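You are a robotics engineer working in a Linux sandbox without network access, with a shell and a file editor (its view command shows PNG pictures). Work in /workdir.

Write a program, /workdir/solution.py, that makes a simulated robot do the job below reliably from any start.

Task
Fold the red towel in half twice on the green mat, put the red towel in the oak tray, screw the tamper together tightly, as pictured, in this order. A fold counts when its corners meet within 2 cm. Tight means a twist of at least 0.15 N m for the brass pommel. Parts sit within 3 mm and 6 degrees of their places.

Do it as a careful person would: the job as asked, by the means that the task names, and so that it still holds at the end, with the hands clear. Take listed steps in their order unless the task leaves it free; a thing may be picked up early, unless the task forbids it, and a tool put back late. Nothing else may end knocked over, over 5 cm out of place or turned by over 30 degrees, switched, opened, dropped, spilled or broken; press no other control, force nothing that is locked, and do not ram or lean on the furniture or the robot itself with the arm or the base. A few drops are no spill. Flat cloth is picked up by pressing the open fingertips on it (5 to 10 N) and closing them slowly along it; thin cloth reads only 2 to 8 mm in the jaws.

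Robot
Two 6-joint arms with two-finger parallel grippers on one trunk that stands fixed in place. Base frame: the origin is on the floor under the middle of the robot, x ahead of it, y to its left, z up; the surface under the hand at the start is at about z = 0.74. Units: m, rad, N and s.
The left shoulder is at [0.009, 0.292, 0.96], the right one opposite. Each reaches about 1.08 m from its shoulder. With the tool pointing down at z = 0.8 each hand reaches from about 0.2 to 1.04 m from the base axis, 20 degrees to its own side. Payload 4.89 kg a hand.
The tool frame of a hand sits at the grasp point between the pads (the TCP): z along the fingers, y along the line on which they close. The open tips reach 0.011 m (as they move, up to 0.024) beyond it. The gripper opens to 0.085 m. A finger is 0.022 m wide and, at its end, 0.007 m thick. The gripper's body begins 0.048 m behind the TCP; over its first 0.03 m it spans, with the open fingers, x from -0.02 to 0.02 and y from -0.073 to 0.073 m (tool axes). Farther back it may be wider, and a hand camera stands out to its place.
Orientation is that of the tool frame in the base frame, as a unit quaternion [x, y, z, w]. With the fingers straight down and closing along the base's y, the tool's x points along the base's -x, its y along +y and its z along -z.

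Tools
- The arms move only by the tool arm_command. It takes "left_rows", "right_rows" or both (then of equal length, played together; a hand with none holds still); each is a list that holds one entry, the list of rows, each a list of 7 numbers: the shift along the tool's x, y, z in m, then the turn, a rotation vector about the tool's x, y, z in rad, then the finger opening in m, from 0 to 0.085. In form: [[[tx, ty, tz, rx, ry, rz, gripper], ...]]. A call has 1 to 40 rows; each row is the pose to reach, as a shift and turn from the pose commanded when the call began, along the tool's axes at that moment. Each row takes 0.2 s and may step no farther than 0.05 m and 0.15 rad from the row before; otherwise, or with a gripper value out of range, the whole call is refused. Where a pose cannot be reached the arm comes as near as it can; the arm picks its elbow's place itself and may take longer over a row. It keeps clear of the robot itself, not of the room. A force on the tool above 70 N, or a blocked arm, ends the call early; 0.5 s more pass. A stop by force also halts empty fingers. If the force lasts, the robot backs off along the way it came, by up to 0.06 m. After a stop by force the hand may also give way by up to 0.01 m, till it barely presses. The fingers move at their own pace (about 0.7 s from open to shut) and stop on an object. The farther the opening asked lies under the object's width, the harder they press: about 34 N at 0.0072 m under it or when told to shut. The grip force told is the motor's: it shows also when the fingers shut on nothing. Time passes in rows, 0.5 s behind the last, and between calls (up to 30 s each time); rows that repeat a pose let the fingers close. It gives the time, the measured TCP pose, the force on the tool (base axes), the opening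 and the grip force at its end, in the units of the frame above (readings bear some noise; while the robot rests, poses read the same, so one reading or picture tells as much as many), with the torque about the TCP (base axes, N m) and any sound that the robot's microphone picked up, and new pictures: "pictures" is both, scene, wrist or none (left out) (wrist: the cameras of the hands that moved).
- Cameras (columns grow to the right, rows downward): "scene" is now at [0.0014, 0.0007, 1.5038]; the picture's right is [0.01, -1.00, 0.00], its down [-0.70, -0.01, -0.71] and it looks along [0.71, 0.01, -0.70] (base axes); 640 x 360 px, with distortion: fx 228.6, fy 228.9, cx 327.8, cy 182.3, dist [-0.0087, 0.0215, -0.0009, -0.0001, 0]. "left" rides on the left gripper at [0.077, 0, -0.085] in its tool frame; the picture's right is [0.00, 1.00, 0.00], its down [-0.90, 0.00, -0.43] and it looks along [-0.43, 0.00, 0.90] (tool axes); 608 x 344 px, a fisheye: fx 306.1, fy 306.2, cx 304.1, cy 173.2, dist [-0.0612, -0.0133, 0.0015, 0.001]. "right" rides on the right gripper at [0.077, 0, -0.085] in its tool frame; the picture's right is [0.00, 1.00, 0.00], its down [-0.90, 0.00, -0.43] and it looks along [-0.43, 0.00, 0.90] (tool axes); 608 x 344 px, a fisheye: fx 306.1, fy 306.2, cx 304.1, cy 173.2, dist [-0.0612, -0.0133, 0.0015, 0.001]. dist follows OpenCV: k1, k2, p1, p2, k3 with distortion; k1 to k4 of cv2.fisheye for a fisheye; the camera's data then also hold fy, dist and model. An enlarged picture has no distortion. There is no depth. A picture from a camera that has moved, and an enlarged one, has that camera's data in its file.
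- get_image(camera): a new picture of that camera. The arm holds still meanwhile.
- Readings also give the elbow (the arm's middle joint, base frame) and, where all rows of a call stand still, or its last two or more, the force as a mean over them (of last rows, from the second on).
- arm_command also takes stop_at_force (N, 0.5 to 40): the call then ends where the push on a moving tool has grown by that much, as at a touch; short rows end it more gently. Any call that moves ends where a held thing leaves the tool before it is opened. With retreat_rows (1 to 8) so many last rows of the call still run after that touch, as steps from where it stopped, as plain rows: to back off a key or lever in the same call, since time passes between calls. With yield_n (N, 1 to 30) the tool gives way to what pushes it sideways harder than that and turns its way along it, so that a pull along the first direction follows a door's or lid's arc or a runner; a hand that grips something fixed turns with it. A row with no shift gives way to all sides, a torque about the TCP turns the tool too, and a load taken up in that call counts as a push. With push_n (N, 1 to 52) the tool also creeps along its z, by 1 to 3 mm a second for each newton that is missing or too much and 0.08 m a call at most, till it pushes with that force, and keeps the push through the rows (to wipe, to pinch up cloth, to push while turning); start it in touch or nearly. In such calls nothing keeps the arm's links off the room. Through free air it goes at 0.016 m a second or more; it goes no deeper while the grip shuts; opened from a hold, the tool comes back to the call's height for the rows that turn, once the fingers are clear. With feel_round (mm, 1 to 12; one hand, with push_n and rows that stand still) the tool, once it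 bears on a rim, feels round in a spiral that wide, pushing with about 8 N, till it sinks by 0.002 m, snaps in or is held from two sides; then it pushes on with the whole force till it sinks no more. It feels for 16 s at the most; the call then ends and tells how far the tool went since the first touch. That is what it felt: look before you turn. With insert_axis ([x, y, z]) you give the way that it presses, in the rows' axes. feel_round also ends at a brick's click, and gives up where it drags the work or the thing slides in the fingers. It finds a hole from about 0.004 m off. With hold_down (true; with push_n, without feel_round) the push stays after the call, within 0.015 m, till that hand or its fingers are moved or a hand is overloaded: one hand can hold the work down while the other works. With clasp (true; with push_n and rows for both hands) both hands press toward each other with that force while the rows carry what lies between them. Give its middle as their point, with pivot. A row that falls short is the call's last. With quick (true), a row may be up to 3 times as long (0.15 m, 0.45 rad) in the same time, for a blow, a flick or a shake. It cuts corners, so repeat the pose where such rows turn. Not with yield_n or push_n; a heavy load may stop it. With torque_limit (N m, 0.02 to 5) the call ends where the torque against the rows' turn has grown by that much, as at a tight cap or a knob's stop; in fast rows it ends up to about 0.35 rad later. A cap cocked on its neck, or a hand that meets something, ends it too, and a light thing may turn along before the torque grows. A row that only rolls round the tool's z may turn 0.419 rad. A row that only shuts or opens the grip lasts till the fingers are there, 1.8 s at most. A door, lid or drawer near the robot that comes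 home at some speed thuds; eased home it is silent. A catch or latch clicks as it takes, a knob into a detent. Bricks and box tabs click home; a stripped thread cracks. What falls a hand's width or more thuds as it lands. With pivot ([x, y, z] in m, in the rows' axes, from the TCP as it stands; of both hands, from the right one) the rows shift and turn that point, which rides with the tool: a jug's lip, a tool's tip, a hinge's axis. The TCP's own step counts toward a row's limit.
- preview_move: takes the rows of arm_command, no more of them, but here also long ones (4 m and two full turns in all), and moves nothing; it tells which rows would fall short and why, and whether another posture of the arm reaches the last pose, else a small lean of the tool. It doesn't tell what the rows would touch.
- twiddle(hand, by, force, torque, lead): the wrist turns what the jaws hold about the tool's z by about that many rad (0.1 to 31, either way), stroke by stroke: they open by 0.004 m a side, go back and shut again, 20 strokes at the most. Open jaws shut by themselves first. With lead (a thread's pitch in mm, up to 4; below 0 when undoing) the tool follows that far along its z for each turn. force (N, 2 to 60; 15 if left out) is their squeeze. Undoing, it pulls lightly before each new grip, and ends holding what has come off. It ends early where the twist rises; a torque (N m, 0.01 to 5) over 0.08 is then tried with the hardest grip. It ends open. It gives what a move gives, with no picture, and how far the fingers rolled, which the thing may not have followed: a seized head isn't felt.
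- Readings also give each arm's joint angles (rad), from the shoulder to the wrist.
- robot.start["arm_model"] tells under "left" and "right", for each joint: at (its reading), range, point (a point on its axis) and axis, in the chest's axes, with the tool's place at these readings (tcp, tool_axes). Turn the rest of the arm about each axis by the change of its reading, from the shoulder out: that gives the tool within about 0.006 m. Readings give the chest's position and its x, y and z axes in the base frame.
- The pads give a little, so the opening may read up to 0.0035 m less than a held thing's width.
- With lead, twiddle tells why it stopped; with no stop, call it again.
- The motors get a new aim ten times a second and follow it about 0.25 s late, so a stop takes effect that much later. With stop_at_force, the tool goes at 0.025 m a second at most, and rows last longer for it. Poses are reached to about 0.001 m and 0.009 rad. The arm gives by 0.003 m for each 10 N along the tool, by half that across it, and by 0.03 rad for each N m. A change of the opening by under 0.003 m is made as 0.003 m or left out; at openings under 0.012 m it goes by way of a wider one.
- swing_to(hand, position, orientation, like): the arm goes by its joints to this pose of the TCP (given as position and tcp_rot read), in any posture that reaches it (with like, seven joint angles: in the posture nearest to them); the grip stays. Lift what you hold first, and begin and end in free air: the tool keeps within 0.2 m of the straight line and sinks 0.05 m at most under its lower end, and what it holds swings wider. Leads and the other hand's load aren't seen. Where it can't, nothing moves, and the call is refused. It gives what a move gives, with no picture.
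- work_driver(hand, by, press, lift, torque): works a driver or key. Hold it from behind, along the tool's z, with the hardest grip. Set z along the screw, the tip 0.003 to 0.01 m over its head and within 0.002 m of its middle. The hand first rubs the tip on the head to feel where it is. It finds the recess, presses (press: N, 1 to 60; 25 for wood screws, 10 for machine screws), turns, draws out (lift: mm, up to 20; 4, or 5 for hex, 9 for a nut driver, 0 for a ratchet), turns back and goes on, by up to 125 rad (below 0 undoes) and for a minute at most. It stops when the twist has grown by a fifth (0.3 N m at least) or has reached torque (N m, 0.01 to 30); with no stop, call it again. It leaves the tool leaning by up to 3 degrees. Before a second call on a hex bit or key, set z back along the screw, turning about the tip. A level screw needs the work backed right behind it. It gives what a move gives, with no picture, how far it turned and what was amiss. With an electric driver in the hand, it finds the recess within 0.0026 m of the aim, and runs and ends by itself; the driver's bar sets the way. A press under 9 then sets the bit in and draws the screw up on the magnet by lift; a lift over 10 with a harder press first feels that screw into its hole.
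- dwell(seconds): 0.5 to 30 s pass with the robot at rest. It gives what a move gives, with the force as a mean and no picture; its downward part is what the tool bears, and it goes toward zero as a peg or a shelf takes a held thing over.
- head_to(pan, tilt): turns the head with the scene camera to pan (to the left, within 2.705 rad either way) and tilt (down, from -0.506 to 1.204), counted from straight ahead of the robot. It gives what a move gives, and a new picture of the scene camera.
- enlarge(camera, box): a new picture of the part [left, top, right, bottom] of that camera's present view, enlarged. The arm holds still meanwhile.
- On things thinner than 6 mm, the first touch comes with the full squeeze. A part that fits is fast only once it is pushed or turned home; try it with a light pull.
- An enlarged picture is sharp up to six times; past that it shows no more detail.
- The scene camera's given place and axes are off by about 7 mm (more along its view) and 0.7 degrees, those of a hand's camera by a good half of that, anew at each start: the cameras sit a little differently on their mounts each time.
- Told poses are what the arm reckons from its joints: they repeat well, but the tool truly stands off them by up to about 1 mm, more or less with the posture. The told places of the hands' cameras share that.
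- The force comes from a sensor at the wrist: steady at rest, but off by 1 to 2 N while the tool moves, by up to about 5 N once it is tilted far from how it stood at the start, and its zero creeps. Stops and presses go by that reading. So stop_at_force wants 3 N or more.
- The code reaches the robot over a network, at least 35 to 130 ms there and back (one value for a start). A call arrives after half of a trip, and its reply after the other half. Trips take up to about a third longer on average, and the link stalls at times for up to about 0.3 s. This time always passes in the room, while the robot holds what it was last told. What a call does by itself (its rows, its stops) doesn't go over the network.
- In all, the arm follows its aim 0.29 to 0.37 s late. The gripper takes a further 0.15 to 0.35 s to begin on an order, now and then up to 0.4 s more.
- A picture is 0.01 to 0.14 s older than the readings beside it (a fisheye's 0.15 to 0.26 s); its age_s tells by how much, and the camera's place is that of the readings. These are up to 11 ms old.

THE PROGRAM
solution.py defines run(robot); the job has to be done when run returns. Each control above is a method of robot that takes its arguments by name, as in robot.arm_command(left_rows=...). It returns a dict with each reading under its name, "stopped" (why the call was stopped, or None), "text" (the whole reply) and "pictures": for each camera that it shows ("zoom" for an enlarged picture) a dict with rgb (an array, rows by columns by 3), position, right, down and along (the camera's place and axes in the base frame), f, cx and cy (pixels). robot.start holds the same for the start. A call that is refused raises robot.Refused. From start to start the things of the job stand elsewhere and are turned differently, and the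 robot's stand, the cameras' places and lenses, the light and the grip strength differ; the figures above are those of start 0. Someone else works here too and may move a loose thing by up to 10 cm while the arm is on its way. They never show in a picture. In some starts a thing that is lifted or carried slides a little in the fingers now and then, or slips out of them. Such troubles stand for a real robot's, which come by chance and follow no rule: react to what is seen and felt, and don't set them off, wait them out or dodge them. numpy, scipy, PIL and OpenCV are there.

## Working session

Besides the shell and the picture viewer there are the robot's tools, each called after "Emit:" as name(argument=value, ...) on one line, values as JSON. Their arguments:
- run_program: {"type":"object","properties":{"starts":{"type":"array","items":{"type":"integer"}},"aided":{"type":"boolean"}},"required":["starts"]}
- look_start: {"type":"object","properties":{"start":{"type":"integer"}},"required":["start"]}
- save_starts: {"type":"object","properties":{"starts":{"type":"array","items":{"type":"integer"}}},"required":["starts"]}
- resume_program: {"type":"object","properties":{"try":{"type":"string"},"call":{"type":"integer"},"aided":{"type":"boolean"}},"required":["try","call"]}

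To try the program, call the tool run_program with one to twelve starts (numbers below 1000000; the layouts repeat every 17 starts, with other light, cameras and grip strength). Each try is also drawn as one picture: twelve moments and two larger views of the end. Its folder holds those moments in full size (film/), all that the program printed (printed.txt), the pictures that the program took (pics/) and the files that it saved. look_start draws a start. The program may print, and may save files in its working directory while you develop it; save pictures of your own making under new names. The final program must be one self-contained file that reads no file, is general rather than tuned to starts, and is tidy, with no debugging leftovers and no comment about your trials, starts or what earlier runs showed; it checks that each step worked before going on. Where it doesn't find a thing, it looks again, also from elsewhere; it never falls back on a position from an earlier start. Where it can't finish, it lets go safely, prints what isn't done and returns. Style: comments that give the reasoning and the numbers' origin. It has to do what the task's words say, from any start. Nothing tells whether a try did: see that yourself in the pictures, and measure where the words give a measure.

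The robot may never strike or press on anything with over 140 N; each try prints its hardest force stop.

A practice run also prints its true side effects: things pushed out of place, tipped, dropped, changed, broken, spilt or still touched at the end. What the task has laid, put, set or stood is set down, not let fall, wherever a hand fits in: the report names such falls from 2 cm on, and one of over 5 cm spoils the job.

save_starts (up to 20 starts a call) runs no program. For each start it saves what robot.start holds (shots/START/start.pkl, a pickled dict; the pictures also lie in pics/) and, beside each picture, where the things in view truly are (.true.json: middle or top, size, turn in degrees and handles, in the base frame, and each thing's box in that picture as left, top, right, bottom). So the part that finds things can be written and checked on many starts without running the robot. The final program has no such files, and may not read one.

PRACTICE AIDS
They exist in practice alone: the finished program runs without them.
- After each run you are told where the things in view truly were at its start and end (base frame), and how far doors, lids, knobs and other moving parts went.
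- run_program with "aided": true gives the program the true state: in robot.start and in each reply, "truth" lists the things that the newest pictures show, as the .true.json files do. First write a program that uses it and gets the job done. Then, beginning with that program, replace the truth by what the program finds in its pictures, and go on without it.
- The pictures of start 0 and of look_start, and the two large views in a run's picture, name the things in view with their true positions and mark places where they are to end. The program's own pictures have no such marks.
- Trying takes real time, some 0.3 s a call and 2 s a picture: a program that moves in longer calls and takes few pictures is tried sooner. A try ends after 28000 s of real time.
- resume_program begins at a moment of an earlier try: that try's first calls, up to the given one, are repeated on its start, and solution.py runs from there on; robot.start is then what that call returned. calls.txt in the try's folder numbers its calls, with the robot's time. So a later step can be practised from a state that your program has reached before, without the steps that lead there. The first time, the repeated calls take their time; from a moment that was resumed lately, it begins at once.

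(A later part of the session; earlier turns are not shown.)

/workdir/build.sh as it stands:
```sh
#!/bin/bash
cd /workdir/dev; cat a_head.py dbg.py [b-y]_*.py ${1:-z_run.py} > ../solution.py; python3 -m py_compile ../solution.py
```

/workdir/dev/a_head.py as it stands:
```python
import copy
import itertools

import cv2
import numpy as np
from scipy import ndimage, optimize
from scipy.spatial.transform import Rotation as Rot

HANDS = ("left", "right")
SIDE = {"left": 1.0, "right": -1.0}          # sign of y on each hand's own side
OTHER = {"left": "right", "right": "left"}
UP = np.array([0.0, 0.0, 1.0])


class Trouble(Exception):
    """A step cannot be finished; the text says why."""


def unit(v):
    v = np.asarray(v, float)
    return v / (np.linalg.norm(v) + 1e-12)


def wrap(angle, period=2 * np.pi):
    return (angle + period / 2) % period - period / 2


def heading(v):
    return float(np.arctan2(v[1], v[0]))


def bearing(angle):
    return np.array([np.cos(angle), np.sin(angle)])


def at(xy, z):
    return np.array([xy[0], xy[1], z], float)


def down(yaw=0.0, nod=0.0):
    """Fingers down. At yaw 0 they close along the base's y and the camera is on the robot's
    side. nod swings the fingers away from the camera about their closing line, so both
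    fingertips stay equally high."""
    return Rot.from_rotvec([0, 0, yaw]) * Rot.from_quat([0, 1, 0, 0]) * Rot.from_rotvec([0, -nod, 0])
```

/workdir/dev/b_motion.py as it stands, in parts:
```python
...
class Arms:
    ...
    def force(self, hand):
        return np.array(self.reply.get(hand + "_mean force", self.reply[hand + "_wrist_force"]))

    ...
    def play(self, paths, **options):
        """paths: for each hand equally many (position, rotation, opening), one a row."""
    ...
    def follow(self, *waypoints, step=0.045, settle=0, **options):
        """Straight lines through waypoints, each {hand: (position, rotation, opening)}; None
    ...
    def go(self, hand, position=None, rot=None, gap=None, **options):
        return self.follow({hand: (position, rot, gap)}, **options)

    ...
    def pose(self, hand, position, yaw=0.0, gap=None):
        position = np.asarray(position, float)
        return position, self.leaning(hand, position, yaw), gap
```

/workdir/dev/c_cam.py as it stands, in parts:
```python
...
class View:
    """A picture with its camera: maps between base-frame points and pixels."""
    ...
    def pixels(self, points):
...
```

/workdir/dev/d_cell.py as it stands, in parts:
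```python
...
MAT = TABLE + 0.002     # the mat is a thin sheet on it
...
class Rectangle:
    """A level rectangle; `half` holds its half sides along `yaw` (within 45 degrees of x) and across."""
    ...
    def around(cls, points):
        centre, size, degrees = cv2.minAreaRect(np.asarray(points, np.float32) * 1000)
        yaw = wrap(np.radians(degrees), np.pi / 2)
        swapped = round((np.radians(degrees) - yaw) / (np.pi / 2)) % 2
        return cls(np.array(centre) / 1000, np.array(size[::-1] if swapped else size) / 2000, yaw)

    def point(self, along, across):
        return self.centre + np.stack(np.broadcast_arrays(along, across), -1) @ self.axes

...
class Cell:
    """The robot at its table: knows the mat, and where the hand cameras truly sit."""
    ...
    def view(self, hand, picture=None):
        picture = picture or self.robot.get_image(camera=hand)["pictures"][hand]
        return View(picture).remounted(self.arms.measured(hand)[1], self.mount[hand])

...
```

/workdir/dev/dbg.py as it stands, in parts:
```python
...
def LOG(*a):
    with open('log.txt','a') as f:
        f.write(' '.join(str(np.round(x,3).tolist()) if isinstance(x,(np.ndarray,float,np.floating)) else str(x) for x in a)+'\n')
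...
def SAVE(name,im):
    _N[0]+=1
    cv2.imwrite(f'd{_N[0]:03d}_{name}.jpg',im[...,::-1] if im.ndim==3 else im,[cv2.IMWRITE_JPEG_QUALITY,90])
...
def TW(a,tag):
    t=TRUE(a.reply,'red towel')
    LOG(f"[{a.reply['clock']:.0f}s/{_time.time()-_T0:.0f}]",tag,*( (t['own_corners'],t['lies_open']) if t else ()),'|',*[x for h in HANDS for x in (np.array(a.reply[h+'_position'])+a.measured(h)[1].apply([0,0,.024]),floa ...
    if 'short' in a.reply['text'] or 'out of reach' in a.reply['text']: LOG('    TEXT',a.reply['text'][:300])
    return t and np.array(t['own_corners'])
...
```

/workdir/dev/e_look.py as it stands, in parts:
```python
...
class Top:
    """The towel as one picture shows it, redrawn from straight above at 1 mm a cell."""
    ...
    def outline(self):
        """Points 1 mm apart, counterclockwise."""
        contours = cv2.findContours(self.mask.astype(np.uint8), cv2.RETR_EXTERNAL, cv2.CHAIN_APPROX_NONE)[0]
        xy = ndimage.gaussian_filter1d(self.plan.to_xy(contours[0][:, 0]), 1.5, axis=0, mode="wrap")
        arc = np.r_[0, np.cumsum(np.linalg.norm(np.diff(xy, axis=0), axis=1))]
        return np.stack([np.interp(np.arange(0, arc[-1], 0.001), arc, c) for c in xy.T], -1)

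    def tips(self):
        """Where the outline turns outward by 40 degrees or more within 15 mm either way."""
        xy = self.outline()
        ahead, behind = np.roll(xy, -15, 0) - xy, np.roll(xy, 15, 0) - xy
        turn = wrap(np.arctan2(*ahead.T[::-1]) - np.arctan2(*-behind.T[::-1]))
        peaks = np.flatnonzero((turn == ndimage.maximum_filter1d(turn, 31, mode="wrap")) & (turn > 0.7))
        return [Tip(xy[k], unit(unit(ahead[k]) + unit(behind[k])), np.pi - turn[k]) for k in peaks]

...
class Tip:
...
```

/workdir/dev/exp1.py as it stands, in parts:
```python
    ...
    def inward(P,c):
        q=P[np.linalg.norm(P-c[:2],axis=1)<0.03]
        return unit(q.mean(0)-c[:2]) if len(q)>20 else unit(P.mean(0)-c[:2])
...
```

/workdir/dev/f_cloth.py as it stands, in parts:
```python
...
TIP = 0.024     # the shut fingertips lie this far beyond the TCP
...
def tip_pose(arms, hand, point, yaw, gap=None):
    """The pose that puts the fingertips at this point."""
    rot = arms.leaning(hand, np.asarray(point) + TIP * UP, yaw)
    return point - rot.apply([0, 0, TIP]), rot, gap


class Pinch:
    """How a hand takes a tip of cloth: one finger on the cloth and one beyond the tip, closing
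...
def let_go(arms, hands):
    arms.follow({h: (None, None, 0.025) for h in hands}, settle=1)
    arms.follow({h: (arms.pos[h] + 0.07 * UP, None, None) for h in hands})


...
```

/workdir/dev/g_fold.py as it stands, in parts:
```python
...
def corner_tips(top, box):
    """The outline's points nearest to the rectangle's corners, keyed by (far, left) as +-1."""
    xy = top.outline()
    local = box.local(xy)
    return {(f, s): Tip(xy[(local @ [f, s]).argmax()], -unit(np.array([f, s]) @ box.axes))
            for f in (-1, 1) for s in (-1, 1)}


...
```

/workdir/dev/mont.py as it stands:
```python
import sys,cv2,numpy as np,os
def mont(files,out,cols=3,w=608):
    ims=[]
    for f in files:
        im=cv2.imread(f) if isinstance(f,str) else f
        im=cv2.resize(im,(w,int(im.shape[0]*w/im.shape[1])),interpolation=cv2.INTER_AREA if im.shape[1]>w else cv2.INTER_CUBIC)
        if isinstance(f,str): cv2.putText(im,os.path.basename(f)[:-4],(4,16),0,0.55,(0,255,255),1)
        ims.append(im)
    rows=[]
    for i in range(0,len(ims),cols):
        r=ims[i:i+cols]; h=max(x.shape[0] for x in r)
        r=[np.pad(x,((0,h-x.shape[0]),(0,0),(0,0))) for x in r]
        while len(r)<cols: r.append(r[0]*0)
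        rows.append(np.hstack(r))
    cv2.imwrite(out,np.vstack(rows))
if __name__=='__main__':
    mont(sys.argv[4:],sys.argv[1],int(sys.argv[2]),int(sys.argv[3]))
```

View /workdir/m.png

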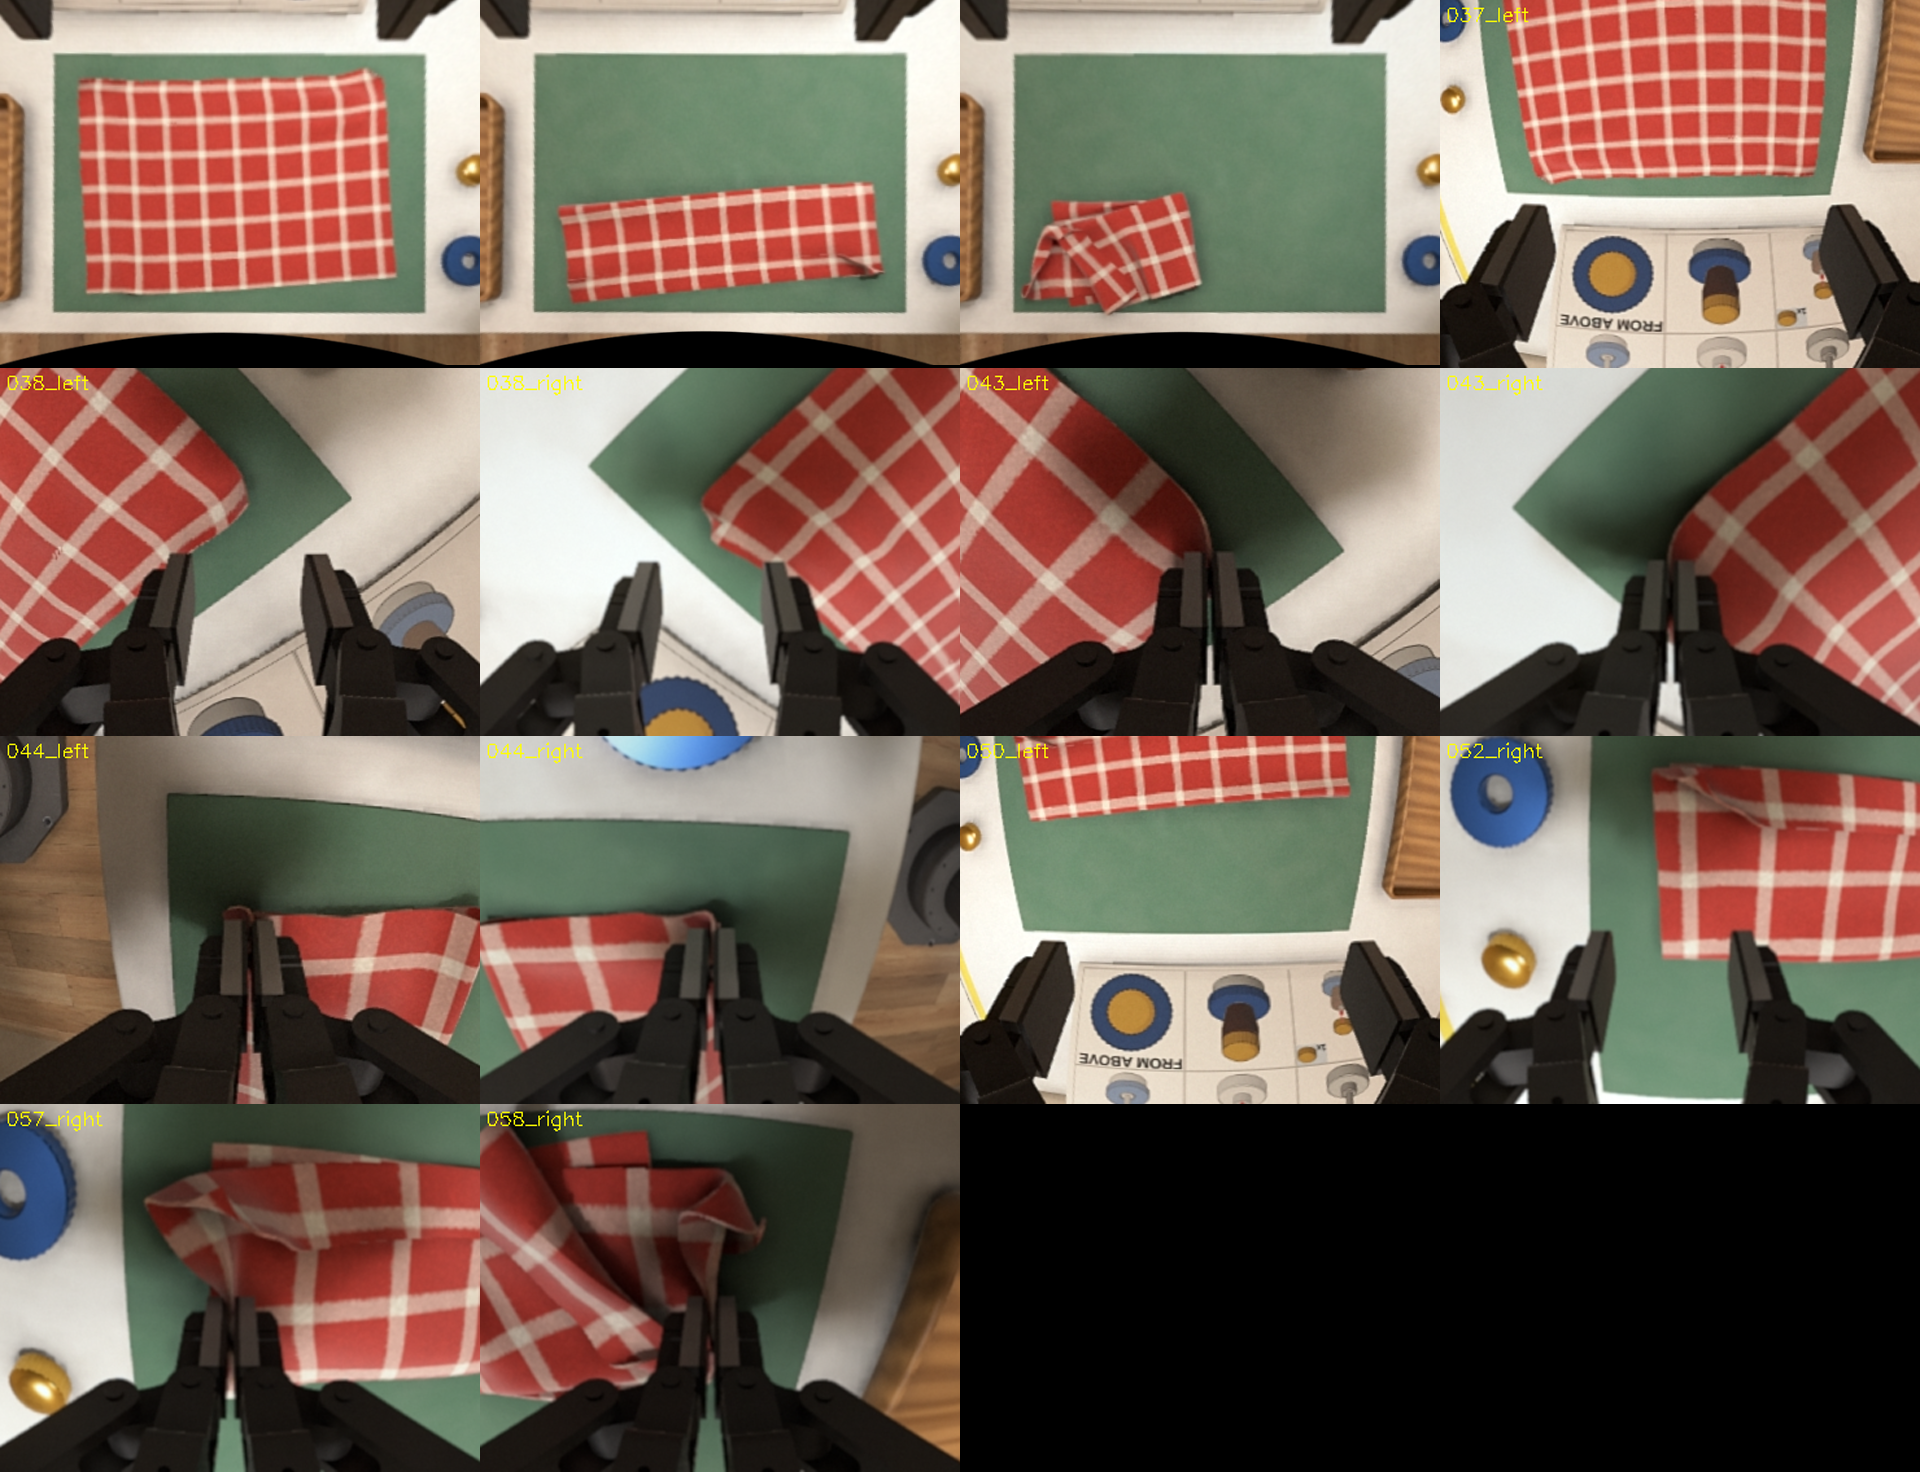

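```bash
cd /workdir; sed -n 34,40p runs/007_start3/calls.txt; cat > dev/x_common.txt <<'EOF'
import os
def claim():
    for i in range(1000):
        try:
            os.mkdir(f'/workdir/dev/claims/{i}'); return i
        except FileExistsError: pass
        except Exception as e:
            LOG('claim failed',e); return 0
def resumed(robot,run):
    cell=Cell(robot); cell.mat=Rectangle(run[0],[0.15,0.215],run[1]); cell.front=-0.176
    cell.mount={'left':np.array(run[2])/1000,'right':np.array(run[3])/1000}
    return cell
R7_3=([0.746,-0.096],-0.002,[-5.555, -2.473, 0.869, 0.195, 1.807, -1.929],[3.814, 2.517, -5.103, -3.939, -2.375, 1.584])
def trial(cell,hand,tip,inset,gap,roll,push,steps=0.01,lift=0.07):
    arms=cell.arms
    p=Pinch(arms,hand,tip,np.array([-1,0]),inset,gap)
    R=Rot.from_rotvec(roll*np.array([tip.inward[1],-tip.inward[0],0]))*p.rot
    pos=at(p.xy,MAT+abs(np.sin(roll))*gap/2)-R.apply([0,0,TIP])
    LOG('TRIAL',hand,inset,gap,roll,push,'fingers',R.apply([0,0,1.]))
    arms.follow({hand:(pos+0.05*UP,R,gap)},{hand:(pos+0.004*UP,R,gap)},settle=1); TW(arms,'down')
    arms.play({hand:[(arms.pos[hand],arms.rot[hand],gap)]*4},push_n=push); TW(arms,'pressed'); LOG('  f',arms.force(hand))
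    arms.play({hand:[(arms.pos[hand],arms.rot[hand],g) for g in list(np.arange(gap-steps,0.011,-steps))+[0,0]]},push_n=push,pictures='wrist'); TW(arms,'shut'); LOG('  f',arms.force(hand))
    p0=arms.pos[hand]
    arms.follow({hand:(p0+at(tip.inward*0.03,lift),None,0)},settle=1,pictures='wrist'); TW(arms,'up')
    c=View(cell.robot.start['pictures']['scene']).pixels(p0+0.03*UP) if 'scene' in cell.robot.start.get('pictures',{}) else View(cell.robot.get_image(camera='scene')['pictures']['scene']).pixels(p0+0.03*UP)
    SAVE('up',cell.robot.enlarge(camera='scene',box=[int(c[0]-40),int(c[1]-25),int(c[0]+40),int(c[1]+25)])['pictures']['zoom']['rgb'])
    arms.follow({hand:(p0+at(-tip.inward*0.008,0.006),None,0)},settle=1)
    let_go(arms,[hand])
EOF
cat > dev/exp3.txt <<'EOF'
def run(robot):
    v=claim(); LOG('variant',v)
    cell=resumed(robot,R7_3); arms=cell.arms
    V=[[(0.025,0.065,0,6),(0.025,0.065,0.08,6)],[(0.025,0.065,0.05,12),(0.025,0.065,0.16,6)],[(0.035,0.06,0,10),(0.035,0.06,0,22)],[(0.018,0.05,0.1,6),(0.032,0.08,0.08,6)]][v%4]
    top=Top(cell.view('left'),cell.mat); box=Rectangle.around(top.outline()); tips=corner_tips(top,box)
    for hand,par in zip(('right','left'),V):
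        s=SIDE[hand]; o=OTHER[hand]
        arms.go(o,*arms.pose(o,at(cell.mat.point(-0.06,-s*0.3),MAT+0.25),0))
        trial(cell,hand,Tip(0.4*tips[1,s].xy+0.6*tips[-1,s].xy,-s*box.axes[1]),*par)
EOF
cat dev/x_common.txt dev/exp3.txt > dev/zz.txt; ./build.sh zz.txt; rm -rf dev/claims; mkdir -p dev/claims; chmod 777 dev/claims
```

```text
34 83.2 s arm_command
35 85.9 s arm_command
36 87.0 s arm_command
37 90.3 s arm_command
38 90.4 s get_image
39 93.2 s arm_command
40 95.0 s arm_command
```

Emit:
resume_program(try="runs/007_start3", call=37, aided=true)

```text
start 3: the program ran to its end; ended at 121 s after 21 calls; force stops 0; side effects: none; picture: runs/008_start3/film.png
truly, at the start (base frame, m): red towel middle [0.783, -0.088, 0.763], its own corners [[0.728, -0.098, 0.743], [0.813, -0.185, 0.749], [0.817, -0.104, 0.795], [0.804, 0.027, 0.743]], 25% lying open; green mat top [0.745, -0.095, 0.742], turned -90.0 degrees; towel tray top [0.723, 0.239, 0.746], turned -91.0 degrees; tamping disc middle [1.057, -0.33, 0.777], turned -48.0 degrees; blue levelling collar middle [0.655, -0.357, 0.745], turned 100.0 degrees; walnut tamper grip middle [0.827, -0.474, 0.758], turned -178.0 degrees; brass pommel middle [0.758, -0.362, 0.749], turned -57.0 degrees; new seal middle [0.675, -0.503, 0.745], turned -90.0 degrees; brass crown disc middle [0.655, -0.581, 0.745], turned -90.0 degrees; knurled nut middle [0.655, -0.653, 0.748], turned -90.0 degrees; cracked seal middle [0.76, -0.503, 0.745], turned -90.0 degrees; oak tray middle [0.723, 0.239, 0.754], turned -91.0 degrees; yellow tray middle [0.72, -0.76, 0.751], turned -90.0 degrees
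truly, at the end (base frame, m): red towel middle [0.669, -0.112, 0.745], its own corners [[0.619, 0.05, 0.757], [0.653, -0.286, 0.765], [0.637, -0.277, 0.743], [0.64, 0.068, 0.743]], 44% lying open; green mat top [0.745, -0.095, 0.742], turned -90.0 degrees; towel tray top [0.723, 0.239, 0.746], turned -91.0 degrees; tamping disc middle [1.057, -0.33, 0.777], turned -48.0 degrees; blue levelling collar middle [0.655, -0.357, 0.745], turned 100.0 degrees; walnut tamper grip middle [0.827, -0.474, 0.758], turned -178.0 degrees; brass pommel middle [0.758, -0.362, 0.749], turned -57.0 degrees; oak tray middle [0.723, 0.239, 0.754], turned -91.0 degrees; new seal middle [0.675, -0.503, 0.745], turned -90.0 degrees; cracked seal middle [0.76, -0.503, 0.745], turned -90.0 degrees; brass crown disc middle [0.655, -0.581, 0.745], turned -90.0 degrees; knurled nut middle [0.655, -0.653, 0.748], turned -90.0 degrees; leaflet middle [1.039, -0.028, 0.873], turned -91.0 degrees; yellow tray middle [0.72, -0.76, 0.751], turned -90.0 degrees
```

Emit:
resume_program(try="runs/007_start3", call=37, aided=true)

```text
start 3: the program ran to its end; ended at 126 s after 21 calls; force stops 0; side effects: none; picture: runs/009_start3/film.png
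truly, at the start (base frame, m): red towel middle [0.783, -0.088, 0.763], its own corners [[0.728, -0.098, 0.743], [0.813, -0.185, 0.749], [0.817, -0.104, 0.795], [0.804, 0.027, 0.743]], 25% lying open; green mat top [0.745, -0.095, 0.742], turned -90.0 degrees; towel tray top [0.723, 0.239, 0.746], turned -91.0 degrees; tamping disc middle [1.057, -0.33, 0.777], turned -48.0 degrees; blue levelling collar middle [0.655, -0.357, 0.745], turned 100.0 degrees; walnut tamper grip middle [0.827, -0.474, 0.758], turned -178.0 degrees; brass pommel middle [0.758, -0.362, 0.749], turned -57.0 degrees; new seal middle [0.675, -0.503, 0.745], turned -90.0 degrees; brass crown disc middle [0.655, -0.581, 0.745], turned -90.0 degrees; knurled nut middle [0.655, -0.653, 0.748], turned -90.0 degrees; cracked seal middle [0.76, -0.503, 0.745], turned -90.0 degrees; oak tray middle [0.723, 0.239, 0.754], turned -91.0 degrees; yellow tray middle [0.72, -0.76, 0.751], turned -90.0 degrees
truly, at the end (base frame, m): red towel middle [0.669, -0.125, 0.746], its own corners [[0.62, 0.033, 0.758], [0.653, -0.3, 0.772], [0.639, -0.267, 0.743], [0.638, 0.058, 0.743]], 43% lying open; green mat top [0.745, -0.095, 0.742], turned -90.0 degrees; towel tray top [0.723, 0.239, 0.746], turned -91.0 degrees; tamping disc middle [1.057, -0.33, 0.777], turned -48.0 degrees; blue levelling collar middle [0.655, -0.357, 0.745], turned 100.0 degrees; walnut tamper grip middle [0.827, -0.474, 0.758], turned -178.0 degrees; brass pommel middle [0.758, -0.362, 0.749], turned -57.0 degrees; oak tray middle [0.723, 0.239, 0.754], turned -91.0 degrees; new seal middle [0.675, -0.503, 0.745], turned -90.0 degrees; cracked seal middle [0.76, -0.503, 0.745], turned -90.0 degrees; brass crown disc middle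 [0.655, -0.581, 0.745], turned -90.0 degrees; knurled nut middle [0.655, -0.653, 0.748], turned -90.0 degrees; leaflet middle [1.039, -0.028, 0.873], turned -91.0 degrees; yellow tray middle [0.72, -0.76, 0.751], turned -90.0 degrees
```

```bash
cd /workdir; ls dev/claims; for d in runs/00[89]*; do cut -c1-220 $d/log.txt; done
```

```text
0
1
variant 0
TRIAL right 0.025 0.065 0 6 fingers [0.0, 0.0, -1.0]
[95s/259] down [[0.632, 0.073, 0.761], [0.639, -0.258, 0.761], [0.638, -0.272, 0.743], [0.625, 0.08, 0.743]] 0.45 | [0.686, 0.205, 0.969] 85.2 [0.681, -0.254, 0.746] 64.8  
[96s/263] pressed [[0.632, 0.073, 0.761], [0.639, -0.258, 0.761], [0.638, -0.272, 0.743], [0.625, 0.08, 0.743]] 0.45 | [0.686, 0.205, 0.969] 85.2 [0.681, -0.254, 0.738] 64.8  
  f [0.19, 0.78, 0.46]
[100s/277] shut [[0.626, 0.04, 0.758], [0.655, -0.282, 0.766], [0.64, -0.273, 0.743], [0.637, 0.072, 0.743]] 0.37 | [0.686, 0.205, 0.969] 85.2 [0.682, -0.252, 0.744] 3.2  
  f [0.02, 3.59, 7.94]
[102s/282] up [[0.625, 0.04, 0.758], [0.656, -0.25, 0.835], [0.637, -0.276, 0.743], [0.637, 0.072, 0.743]] 0.39 | [0.686, 0.205, 0.969] 85.2 [0.678, -0.223, 0.812] 2.7  
TRIAL left 0.025 0.065 0.08 6 fingers [0.007, -0.08, -0.997]
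[110s/300] down [[0.621, 0.031, 0.758], [0.653, -0.291, 0.764], [0.637, -0.277, 0.743], [0.638, 0.072, 0.743]] 0.42 | [0.654, 0.057, 0.748] 65.3 [0.686, -0.396, 0.968] 24.8  
[112s/303] pressed [[0.621, 0.031, 0.758], [0.653, -0.291, 0.764], [0.637, -0.277, 0.743], [0.638, 0.072, 0.743]] 0.41 | [0.654, 0.057, 0.739] 65.3 [0.686, -0.396, 0.968] 24.8  
  f [0.68, -0.33, 0.48]
[116s/322] shut [[0.619, 0.05, 0.757], [0.653, -0.286, 0.765], [0.637, -0.277, 0.743], [0.64, 0.063, 0.743]] 0.44 | [0.655, 0.057, 0.744] 0.0 [0.686, -0.396, 0.968] 24.8  
  f [-0.47, 1.72, 6.71]
[117s/325] up [[0.619, 0.05, 0.757], [0.653, -0.286, 0.765], [0.637, -0.277, 0.743], [0.64, 0.068, 0.743]] 0.44 | [0.657, 0.027, 0.811] 0.0 [0.686, -0.396, 0.968] 24.8 STOP 
variant 1
TRIAL right 0.025 0.065 0.05 12 fingers [-0.005, 0.05, -0.999]
[95s/9] down [[0.632, 0.073, 0.761], [0.639, -0.258, 0.761], [0.638, -0.272, 0.743], [0.625, 0.08, 0.743]] 0.45 | [0.686, 0.205, 0.97] 85.2 [0.681, -0.253, 0.748] 64.8  
[97s/12] pressed [[0.632, 0.073, 0.761], [0.639, -0.259, 0.761], [0.638, -0.272, 0.743], [0.625, 0.08, 0.743]] 0.45 | [0.685, 0.205, 0.97] 85.2 [0.681, -0.254, 0.736] 66.8  
  f [-2.07, -0.7, 6.69]
[105s/49] shut [[0.624, 0.042, 0.758], [0.655, -0.277, 0.77], [0.646, -0.252, 0.747], [0.635, 0.072, 0.743]] 0.38 | [0.686, 0.205, 0.97] 85.2 [0.682, -0.252, 0.744] 4.1  
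  f [0.11, 1.54, 13.16]
[106s/55] up [[0.623, 0.042, 0.758], [0.657, -0.247, 0.833], [0.644, -0.232, 0.811], [0.635, 0.072, 0.743]] 0.39 | [0.686, 0.205, 0.97] 85.2 [0.679, -0.222, 0.808] 3.2  
TRIAL left 0.025 0.065 0.16 6 fingers [0.015, -0.159, -0.987]
[114s/75] down [[0.622, 0.033, 0.758], [0.653, -0.3, 0.772], [0.639, -0.267, 0.743], [0.636, 0.064, 0.743]] 0.44 | [0.654, 0.057, 0.75] 65.3 [0.687, -0.396, 0.968] 25.2  
[116s/76] pressed [[0.622, 0.033, 0.758], [0.653, -0.3, 0.772], [0.639, -0.267, 0.743], [0.636, 0.064, 0.743]] 0.44 | [0.654, 0.056, 0.741] 65.3 [0.687, -0.396, 0.968] 25.2  
  f [0.91, -0.27, 0.47]
[120s/88] shut [[0.62, 0.033, 0.758], [0.653, -0.3, 0.772], [0.639, -0.267, 0.743], [0.637, 0.054, 0.743]] 0.43 | [0.654, 0.056, 0.743] 0.0 [0.687, -0.396, 0.969] 25.2  
  f [-0.57, 2.76, 5.62]
[121s/92] up [[0.62, 0.033, 0.758], [0.653, -0.3, 0.772], [0.639, -0.267, 0.743], [0.638, 0.058, 0.743]] 0.43 | [0.657, 0.025, 0.811] 0.0 [0.687, -0.396, 0.968] 25.2  
```

```bash
cd /workdir; cat >> dev/x_common.txt <<'EOF'
def ext(gap): return 0.024-0.013*(gap/0.085)**2.3
def gather(cell,hand,tip,depth,clear,roll,push,layers=2):
    arms=cell.arms; gap=depth+clear
    p=Pinch(arms,hand,tip,np.array([-1,0]),depth-gap/2,gap)
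    R=Rot.from_rotvec(roll*np.array([tip.inward[1],-tip.inward[0],0]))*p.rot
    pos=at(p.xy,MAT+0.0012*layers)-R.apply([0,0,ext(gap)])
    LOG('TRIAL',hand,depth,clear,roll,push)
    arms.follow({hand:(pos+0.05*UP,R,gap)},{hand:(pos+0.001*UP,R,gap)},settle=1); TW(arms,'down')
    p0,R=arms.pos[hand],arms.rot[hand]
    gaps=list(np.linspace(gap,0.014,int((gap-0.014)/0.005)+1))+[0,0,0,0]
    lag=[gap]+list(np.linspace(gap,0.014,int((gap-0.014)/0.005)+1))+[0.009,0.004,0.003]
    arms.play({hand:[(p0,R,gap)]*4+[(p0+at(tip.inward*(gap-l)/2,0),R,g) for g,l in zip(gaps,lag)]},push_n=push,pictures='wrist'); TW(arms,'shut'); LOG('  f',arms.force(hand))
def zoom(cell,p,tag):
    c=View(cell.robot.get_image(camera='scene')['pictures']['scene']).pixels(p)
    SAVE(tag,cell.robot.enlarge(camera='scene',box=[int(c[0]-40),int(c[1]-25),int(c[0]+40),int(c[1]+25)])['pictures']['zoom']['rgb'])
def pat(cell,hand,xy,push=5):
    arms=cell.arms; p,R,_=tip_pose(arms,hand,at(xy,MAT+0.004),0)
    arms.follow({hand:(p+0.04*UP,R,0)},{hand:(p,R,0)},settle=1)
    arms.play({hand:[(p,R,0)]*4},push_n=push); TW(arms,'pat')
    arms.go(hand,p+0.04*UP,settle=3); TW(arms,'patted')
EOF
cat > dev/exp3.txt <<'EOF'
def run(robot):
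    v=claim(); LOG('variant',v)
    cell=resumed(robot,R7_3); arms=cell.arms
    V=[[(0.03,0.008,0.05,10),(0.03,0.008,0,10)],[(0.04,0.008,0.05,6),(0.024,0.008,0.08,10)]][v%2]
    top=Top(cell.view('left'),cell.mat); box=Rectangle.around(top.outline()); tips=corner_tips(top,box)
    for hand,par in zip(('right','left'),V):
        s=SIDE[hand]; o=OTHER[hand]
        arms.go(o,*arms.pose(o,at(cell.mat.point(-0.06,-s*0.3),MAT+0.25),0))
        if v==0: pat(cell,hand,tips[-1,s].xy+0.018*tips[-1,s].inward)
        tip=Tip(0.4*tips[1,s].xy+0.6*tips[-1,s].xy,-s*box.axes[1])
        gather(cell,hand,tip,*par)
        p0=arms.pos[hand]
        arms.follow({hand:(p0+at(tip.inward*0.03,0.07),None,0)},settle=1,pictures='wrist'); TW(arms,'up')
        zoom(cell,p0+0.03*UP,'up')
        arms.follow({hand:(p0+at(-tip.inward*0.004,0.006),None,0)},settle=1)
        let_go(arms,[hand]); TW(arms,'free'); zoom(cell,p0,'free')
EOF
cat dev/x_common.txt dev/exp3.txt > dev/zz.txt; ./build.sh zz.txt; rm -rf dev/claims/*
```

```text
(no output)
```

Emit:
resume_program(try="runs/007_start3", call=37, aided=true)

```text
start 3: the program ran to its end; ended at 127 s after 29 calls; force stops 0; side effects: none; picture: runs/010_start3/film.png
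truly, at the start (base frame, m): red towel middle [0.783, -0.088, 0.763], its own corners [[0.728, -0.098, 0.743], [0.813, -0.185, 0.749], [0.817, -0.104, 0.795], [0.804, 0.027, 0.743]], 25% lying open; green mat top [0.745, -0.095, 0.742], turned -90.0 degrees; towel tray top [0.723, 0.239, 0.746], turned -91.0 degrees; tamping disc middle [1.057, -0.33, 0.777], turned -48.0 degrees; blue levelling collar middle [0.655, -0.357, 0.745], turned 100.0 degrees; walnut tamper grip middle [0.827, -0.474, 0.758], turned -178.0 degrees; brass pommel middle [0.758, -0.362, 0.749], turned -57.0 degrees; new seal middle [0.675, -0.503, 0.745], turned -90.0 degrees; brass crown disc middle [0.655, -0.581, 0.745], turned -90.0 degrees; knurled nut middle [0.655, -0.653, 0.748], turned -90.0 degrees; cracked seal middle [0.76, -0.503, 0.745], turned -90.0 degrees; oak tray middle [0.723, 0.239, 0.754], turned -91.0 degrees; yellow tray middle [0.72, -0.76, 0.751], turned -90.0 degrees
truly, at the end (base frame, m): red towel middle [0.674, -0.094, 0.745], its own corners [[0.639, 0.073, 0.762], [0.648, -0.253, 0.757], [0.64, -0.273, 0.743], [0.625, 0.08, 0.743]], 44% lying open; green mat top [0.745, -0.095, 0.742], turned -90.0 degrees; towel tray top [0.723, 0.239, 0.746], turned -91.0 degrees; tamping disc middle [1.057, -0.33, 0.777], turned -48.0 degrees; blue levelling collar middle [0.655, -0.357, 0.745], turned 100.0 degrees; walnut tamper grip middle [0.827, -0.474, 0.758], turned -178.0 degrees; brass pommel middle [0.758, -0.362, 0.749], turned -57.0 degrees; oak tray middle [0.723, 0.239, 0.754], turned -91.0 degrees; new seal middle [0.675, -0.503, 0.745], turned -90.0 degrees; cracked seal middle [0.76, -0.503, 0.745], turned -90.0 degrees; brass crown disc middle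 [0.655, -0.581, 0.745], turned -90.0 degrees; knurled nut middle [0.655, -0.653, 0.748], turned -90.0 degrees; leaflet middle [1.039, -0.028, 0.873], turned -91.0 degrees; yellow tray middle [0.72, -0.76, 0.751], turned -90.0 degrees
```

Emit:
resume_program(try="runs/007_start3", call=37, aided=true)

```text
start 3: the program ran to its end; ended at 118 s after 23 calls; force stops 0; side effects: none; picture: runs/011_start3/film.png
truly, at the start (base frame, m): red towel middle [0.783, -0.088, 0.763], its own corners [[0.728, -0.098, 0.743], [0.813, -0.185, 0.749], [0.817, -0.104, 0.795], [0.804, 0.027, 0.743]], 25% lying open; green mat top [0.745, -0.095, 0.742], turned -90.0 degrees; towel tray top [0.723, 0.239, 0.746], turned -91.0 degrees; tamping disc middle [1.057, -0.33, 0.777], turned -48.0 degrees; blue levelling collar middle [0.655, -0.357, 0.745], turned 100.0 degrees; walnut tamper grip middle [0.827, -0.474, 0.758], turned -178.0 degrees; brass pommel middle [0.758, -0.362, 0.749], turned -57.0 degrees; new seal middle [0.675, -0.503, 0.745], turned -90.0 degrees; brass crown disc middle [0.655, -0.581, 0.745], turned -90.0 degrees; knurled nut middle [0.655, -0.653, 0.748], turned -90.0 degrees; cracked seal middle [0.76, -0.503, 0.745], turned -90.0 degrees; oak tray middle [0.723, 0.239, 0.754], turned -91.0 degrees; yellow tray middle [0.72, -0.76, 0.751], turned -90.0 degrees
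truly, at the end (base frame, m): red towel middle [0.673, -0.095, 0.745], its own corners [[0.632, 0.074, 0.76], [0.637, -0.253, 0.771], [0.645, -0.27, 0.749], [0.627, 0.08, 0.743]], 44% lying open; green mat top [0.745, -0.095, 0.742], turned -90.0 degrees; towel tray top [0.723, 0.239, 0.746], turned -91.0 degrees; tamping disc middle [1.057, -0.33, 0.777], turned -48.0 degrees; blue levelling collar middle [0.655, -0.357, 0.745], turned 100.0 degrees; walnut tamper grip middle [0.827, -0.474, 0.758], turned -178.0 degrees; brass pommel middle [0.758, -0.362, 0.749], turned -57.0 degrees; oak tray middle [0.723, 0.239, 0.754], turned -91.0 degrees; new seal middle [0.675, -0.503, 0.745], turned -90.0 degrees; cracked seal middle [0.76, -0.503, 0.745], turned -90.0 degrees; brass crown disc middle [0.655, -0.581, 0.745], turned -90.0 degrees; knurled nut middle [0.655, -0.653, 0.748], turned -90.0 degrees; leaflet middle [1.039, -0.028, 0.873], turned -91.0 degrees; yellow tray middle [0.72, -0.76, 0.751], turned -90.0 degrees
```

```bash
cd /workdir; for d in runs/01[01]*; do cut -c1-220 $d/log.txt; done; python3 dev/mont.py m.png 4 480 runs/01[01]*/d*.jpg
```

```text
variant 0
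[96s/17] pat [[0.632, 0.073, 0.761], [0.643, -0.254, 0.745], [0.639, -0.273, 0.742], [0.625, 0.08, 0.743]] 0.45 | [0.686, 0.205, 0.97] 85.2 [0.654, -0.269, 0.745] 0.0  
[98s/21] patted [[0.632, 0.073, 0.761], [0.641, -0.255, 0.751], [0.638, -0.272, 0.743], [0.625, 0.08, 0.743]] 0.45 | [0.686, 0.205, 0.97] 85.2 [0.653, -0.27, 0.783] 0.0  
TRIAL right 0.03 0.008 0.05 10
[100s/23] down [[0.632, 0.073, 0.761], [0.641, -0.255, 0.751], [0.638, -0.272, 0.743], [0.625, 0.08, 0.743]] 0.45 | [0.686, 0.205, 0.97] 85.2 [0.682, -0.267, 0.743] 38.1  
[103s/39] shut [[0.626, 0.065, 0.758], [0.659, -0.252, 0.767], [0.641, -0.272, 0.743], [0.625, 0.08, 0.743]] 0.44 | [0.686, 0.205, 0.97] 85.2 [0.682, -0.252, 0.744] 2.0  
  f [0.9, -5.2, 10.3]
[104s/47] up [[0.626, 0.065, 0.758], [0.654, -0.217, 0.832], [0.64, -0.273, 0.743], [0.625, 0.08, 0.743]] 0.43 | [0.686, 0.205, 0.97] 85.2 [0.678, -0.22, 0.81] 2.0  
[109s/64] free [[0.626, 0.065, 0.758], [0.65, -0.261, 0.758], [0.64, -0.273, 0.743], [0.625, 0.08, 0.743]] 0.45 | [0.686, 0.205, 0.97] 85.2 [0.682, -0.256, 0.82] 25.2  
[114s/78] pat [[0.628, 0.067, 0.744], [0.65, -0.261, 0.758], [0.64, -0.273, 0.743], [0.625, 0.08, 0.743]] 0.45 | [0.622, 0.063, 0.745] 0.0 [0.686, -0.395, 0.968] 25.2  
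[116s/81] patted [[0.627, 0.066, 0.754], [0.65, -0.261, 0.758], [0.64, -0.273, 0.743], [0.625, 0.08, 0.743]] 0.45 | [0.621, 0.063, 0.783] 0.0 [0.686, -0.396, 0.968] 25.2  
TRIAL left 0.03 0.008 0 10
[117s/84] down [[0.626, 0.066, 0.754], [0.65, -0.261, 0.758], [0.64, -0.273, 0.743], [0.625, 0.08, 0.743]] 0.45 | [0.653, 0.07, 0.744] 38.1 [0.686, -0.395, 0.968] 25.2  
[121s/101] shut [[0.63, 0.067, 0.755], [0.648, -0.254, 0.757], [0.64, -0.273, 0.743], [0.625, 0.08, 0.743]] 0.44 | [0.655, 0.054, 0.744] 2.4 [0.686, -0.395, 0.968] 25.2  
  f [-1.1, 4.0, 9.8]
[122s/107] up [[0.623, 0.007, 0.799], [0.648, -0.254, 0.757], [0.64, -0.273, 0.743], [0.625, 0.08, 0.743]] 0.41 | [0.657, 0.023, 0.81] 2.4 [0.686, -0.395, 0.968] 25.2  
[127s/123] free [[0.639, 0.073, 0.762], [0.648, -0.253, 0.757], [0.64, -0.273, 0.743], [0.625, 0.08, 0.743]] 0.44 | [0.655, 0.058, 0.82] 25.2 [0.686, -0.395, 0.968] 25.2  
variant 1
TRIAL right 0.04 0.008 0.05 6
[95s/9] down [[0.632, 0.073, 0.761], [0.639, -0.258, 0.761], [0.638, -0.272, 0.743], [0.625, 0.08, 0.743]] 0.45 | [0.686, 0.204, 0.969] 85.2 [0.682, -0.262, 0.742] 47.9  
[99s/25] shut [[0.63, 0.07, 0.759], [0.636, -0.242, 0.769], [0.648, -0.254, 0.755], [0.625, 0.08, 0.743]] 0.44 | [0.685, 0.204, 0.969] 85.2 [0.681, -0.241, 0.745] 2.4  
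  f [0.4, -3.5, 4.1]
[100s/31] up [[0.63, 0.07, 0.759], [0.63, -0.208, 0.828], [0.645, -0.268, 0.753], [0.625, 0.08, 0.743]] 0.42 | [0.686, 0.204, 0.969] 85.2 [0.677, -0.21, 0.812] 2.4  
[104s/45] free [[0.63, 0.07, 0.759], [0.639, -0.256, 0.771], [0.645, -0.27, 0.75], [0.625, 0.08, 0.743]] 0.45 | [0.686, 0.204, 0.969] 85.2 [0.681, -0.245, 0.82] 25.2  
TRIAL left 0.024 0.008 0.08 10
[109s/52] down [[0.63, 0.069, 0.76], [0.639, -0.256, 0.771], [0.645, -0.27, 0.75], [0.625, 0.08, 0.743]] 0.45 | [0.653, 0.074, 0.744] 31.6 [0.685, -0.396, 0.969] 25.2  
[112s/65] shut [[0.633, 0.065, 0.767], [0.637, -0.253, 0.771], [0.645, -0.271, 0.749], [0.627, 0.079, 0.743]] 0.44 | [0.655, 0.06, 0.744] 2.0 [0.685, -0.396, 0.969] 25.2  
  f [-0.7, 5.8, 8.7]
[113s/71] up [[0.622, 0.001, 0.819], [0.637, -0.253, 0.771], [0.645, -0.27, 0.749], [0.627, 0.08, 0.743]] 0.43 | [0.657, 0.028, 0.81] 2.0 [0.685, -0.396, 0.968] 25.2  
[118s/85] free [[0.632, 0.074, 0.76], [0.637, -0.253, 0.771], [0.645, -0.27, 0.749], [0.627, 0.08, 0.743]] 0.44 | [0.655, 0.065, 0.819] 25.2 [0.685, -0.396, 0.968] 25.2  
```

View /workdir/m.png

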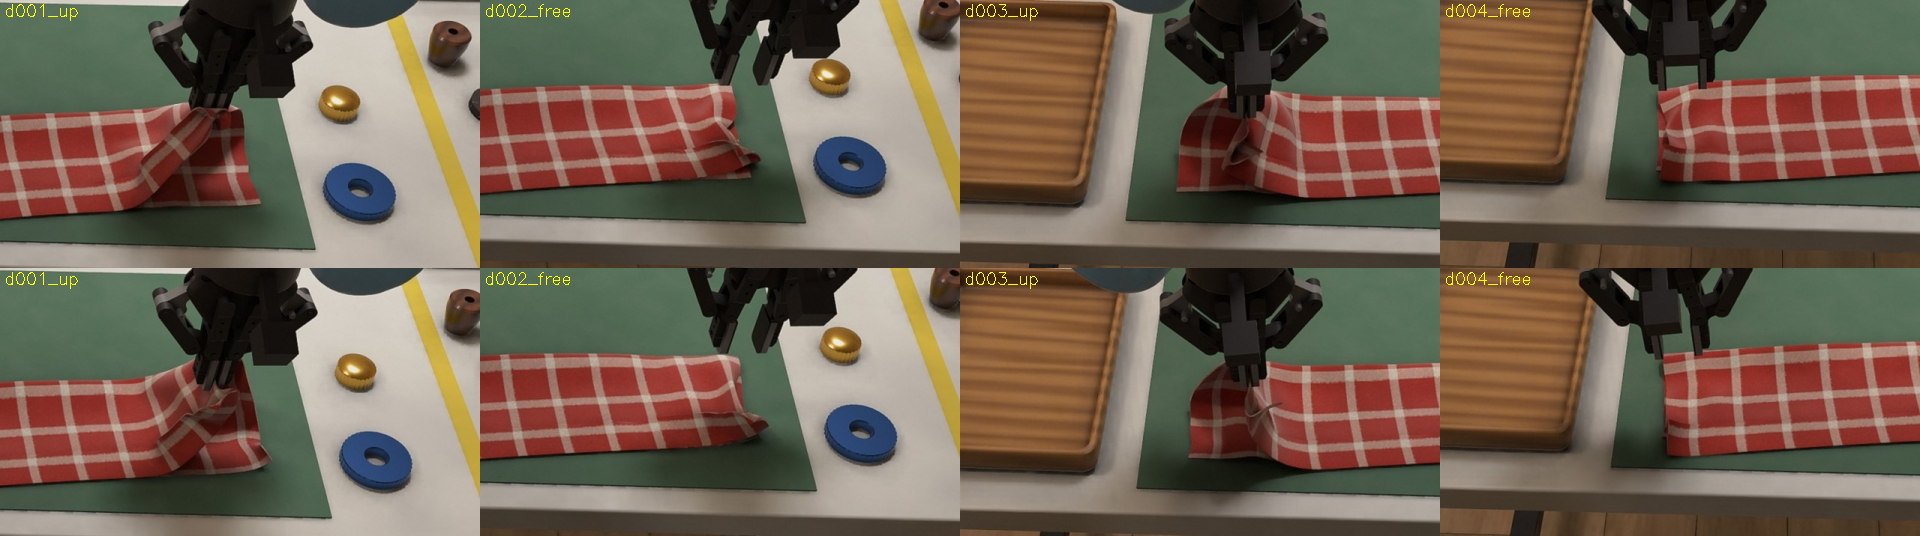

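```bash
cd /workdir; cat > dev/exp3.txt <<'EOF'
def run(robot):
    v=claim(); LOG('variant',v)
    cell=resumed(robot,R7_3); arms=cell.arms
    V=[[(0.038,0.008,0.05,8),(0.038,0.008,0,8)],[(0.05,0.008,0.05,8),(0.05,0.008,0.02,16)],[(0.055,0.008,0.05,10),(0.055,0.008,0.02,20)]][v%3]
    top=Top(cell.view('left'),cell.mat); box=Rectangle.around(top.outline()); tips=corner_tips(top,box)
    for hand,par in zip(('right','left'),V):
        s=SIDE[hand]; o=OTHER[hand]
        arms.go(o,*arms.pose(o,at(cell.mat.point(-0.06,-s*0.3),MAT+0.25),0))
        tip=Tip(0.4*tips[1,s].xy+0.6*tips[-1,s].xy,-s*box.axes[1]) if v==2 else tips[-1,s]
        gather(cell,hand,tip,*par)
        p0=arms.pos[hand]
        arms.follow({hand:(p0+at(tip.inward*0.03,0.07),None,0)},settle=1,pictures='wrist'); TW(arms,'up')
        zoom(cell,p0+0.03*UP,'up')
        arms.follow({hand:(p0+at(-tip.inward*0.004,0.006),None,0)},settle=1)
        let_go(arms,[hand]); TW(arms,'free'); zoom(cell,p0,'free')
EOF
cat dev/x_common.txt dev/exp3.txt > dev/zz.txt; ./build.sh zz.txt; rm -rf dev/claims/*
```

```text
(no output)
```

Emit:
resume_program(try="runs/007_start3", call=37, aided=true)

```text
start 3: the program ran to its end; ended at 119 s after 23 calls; force stops 0; side effects: none; picture: runs/012_start3/film.png
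truly, at the start (base frame, m): red towel middle [0.783, -0.088, 0.763], its own corners [[0.728, -0.098, 0.743], [0.813, -0.185, 0.749], [0.817, -0.104, 0.795], [0.804, 0.027, 0.743]], 25% lying open; green mat top [0.745, -0.095, 0.742], turned -90.0 degrees; towel tray top [0.723, 0.239, 0.746], turned -91.0 degrees; tamping disc middle [1.057, -0.33, 0.777], turned -48.0 degrees; blue levelling collar middle [0.655, -0.357, 0.745], turned 100.0 degrees; walnut tamper grip middle [0.827, -0.474, 0.758], turned -178.0 degrees; brass pommel middle [0.758, -0.362, 0.749], turned -57.0 degrees; new seal middle [0.675, -0.503, 0.745], turned -90.0 degrees; brass crown disc middle [0.655, -0.581, 0.745], turned -90.0 degrees; knurled nut middle [0.655, -0.653, 0.748], turned -90.0 degrees; cracked seal middle [0.76, -0.503, 0.745], turned -90.0 degrees; oak tray middle [0.723, 0.239, 0.754], turned -91.0 degrees; yellow tray middle [0.72, -0.76, 0.751], turned -90.0 degrees
truly, at the end (base frame, m): red towel middle [0.673, -0.095, 0.745], its own corners [[0.629, 0.069, 0.766], [0.632, -0.251, 0.759], [0.642, -0.265, 0.743], [0.625, 0.08, 0.743]], 44% lying open; green mat top [0.745, -0.095, 0.742], turned -90.0 degrees; towel tray top [0.723, 0.239, 0.746], turned -91.0 degrees; tamping disc middle [1.057, -0.33, 0.777], turned -48.0 degrees; blue levelling collar middle [0.655, -0.357, 0.745], turned 100.0 degrees; walnut tamper grip middle [0.827, -0.474, 0.758], turned -178.0 degrees; brass pommel middle [0.758, -0.362, 0.749], turned -57.0 degrees; oak tray middle [0.723, 0.239, 0.754], turned -91.0 degrees; new seal middle [0.675, -0.503, 0.745], turned -90.0 degrees; cracked seal middle [0.76, -0.503, 0.745], turned -90.0 degrees; brass crown disc middle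 [0.655, -0.581, 0.745], turned -90.0 degrees; knurled nut middle [0.655, -0.653, 0.748], turned -90.0 degrees; leaflet middle [1.039, -0.028, 0.873], turned -91.0 degrees; yellow tray middle [0.72, -0.76, 0.751], turned -90.0 degrees
```

Emit:
resume_program(try="runs/007_start3", call=37, aided=true)

```text
start 3: the program ran to its end; ended at 120 s after 23 calls; force stops 0; side effects: none; picture: runs/013_start3/film.png
truly, at the start (base frame, m): red towel middle [0.783, -0.088, 0.763], its own corners [[0.728, -0.098, 0.743], [0.813, -0.185, 0.749], [0.817, -0.104, 0.795], [0.804, 0.027, 0.743]], 25% lying open; green mat top [0.745, -0.095, 0.742], turned -90.0 degrees; towel tray top [0.723, 0.239, 0.746], turned -91.0 degrees; tamping disc middle [1.057, -0.33, 0.777], turned -48.0 degrees; blue levelling collar middle [0.655, -0.357, 0.745], turned 100.0 degrees; walnut tamper grip middle [0.827, -0.474, 0.758], turned -178.0 degrees; brass pommel middle [0.758, -0.362, 0.749], turned -57.0 degrees; new seal middle [0.675, -0.503, 0.745], turned -90.0 degrees; brass crown disc middle [0.655, -0.581, 0.745], turned -90.0 degrees; knurled nut middle [0.655, -0.653, 0.748], turned -90.0 degrees; cracked seal middle [0.76, -0.503, 0.745], turned -90.0 degrees; oak tray middle [0.723, 0.239, 0.754], turned -91.0 degrees; yellow tray middle [0.72, -0.76, 0.751], turned -90.0 degrees
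truly, at the end (base frame, m): red towel middle [0.671, -0.095, 0.746], its own corners [[0.628, 0.065, 0.77], [0.624, -0.25, 0.743], [0.654, -0.258, 0.745], [0.639, 0.074, 0.743]], 45% lying open; green mat top [0.745, -0.095, 0.742], turned -90.0 degrees; towel tray top [0.723, 0.239, 0.746], turned -91.0 degrees; tamping disc middle [1.057, -0.33, 0.777], turned -48.0 degrees; blue levelling collar middle [0.655, -0.357, 0.745], turned 100.0 degrees; walnut tamper grip middle [0.827, -0.474, 0.758], turned -178.0 degrees; brass pommel middle [0.758, -0.362, 0.749], turned -57.0 degrees; oak tray middle [0.723, 0.239, 0.754], turned -91.0 degrees; new seal middle [0.675, -0.503, 0.745], turned -90.0 degrees; cracked seal middle [0.76, -0.503, 0.745], turned -90.0 degrees; brass crown disc middle [0.655, -0.581, 0.745], turned -90.0 degrees; knurled nut middle [0.655, -0.653, 0.748], turned -90.0 degrees; leaflet middle [1.039, -0.028, 0.873], turned -91.0 degrees; yellow tray middle [0.72, -0.76, 0.751], turned -90.0 degrees
```

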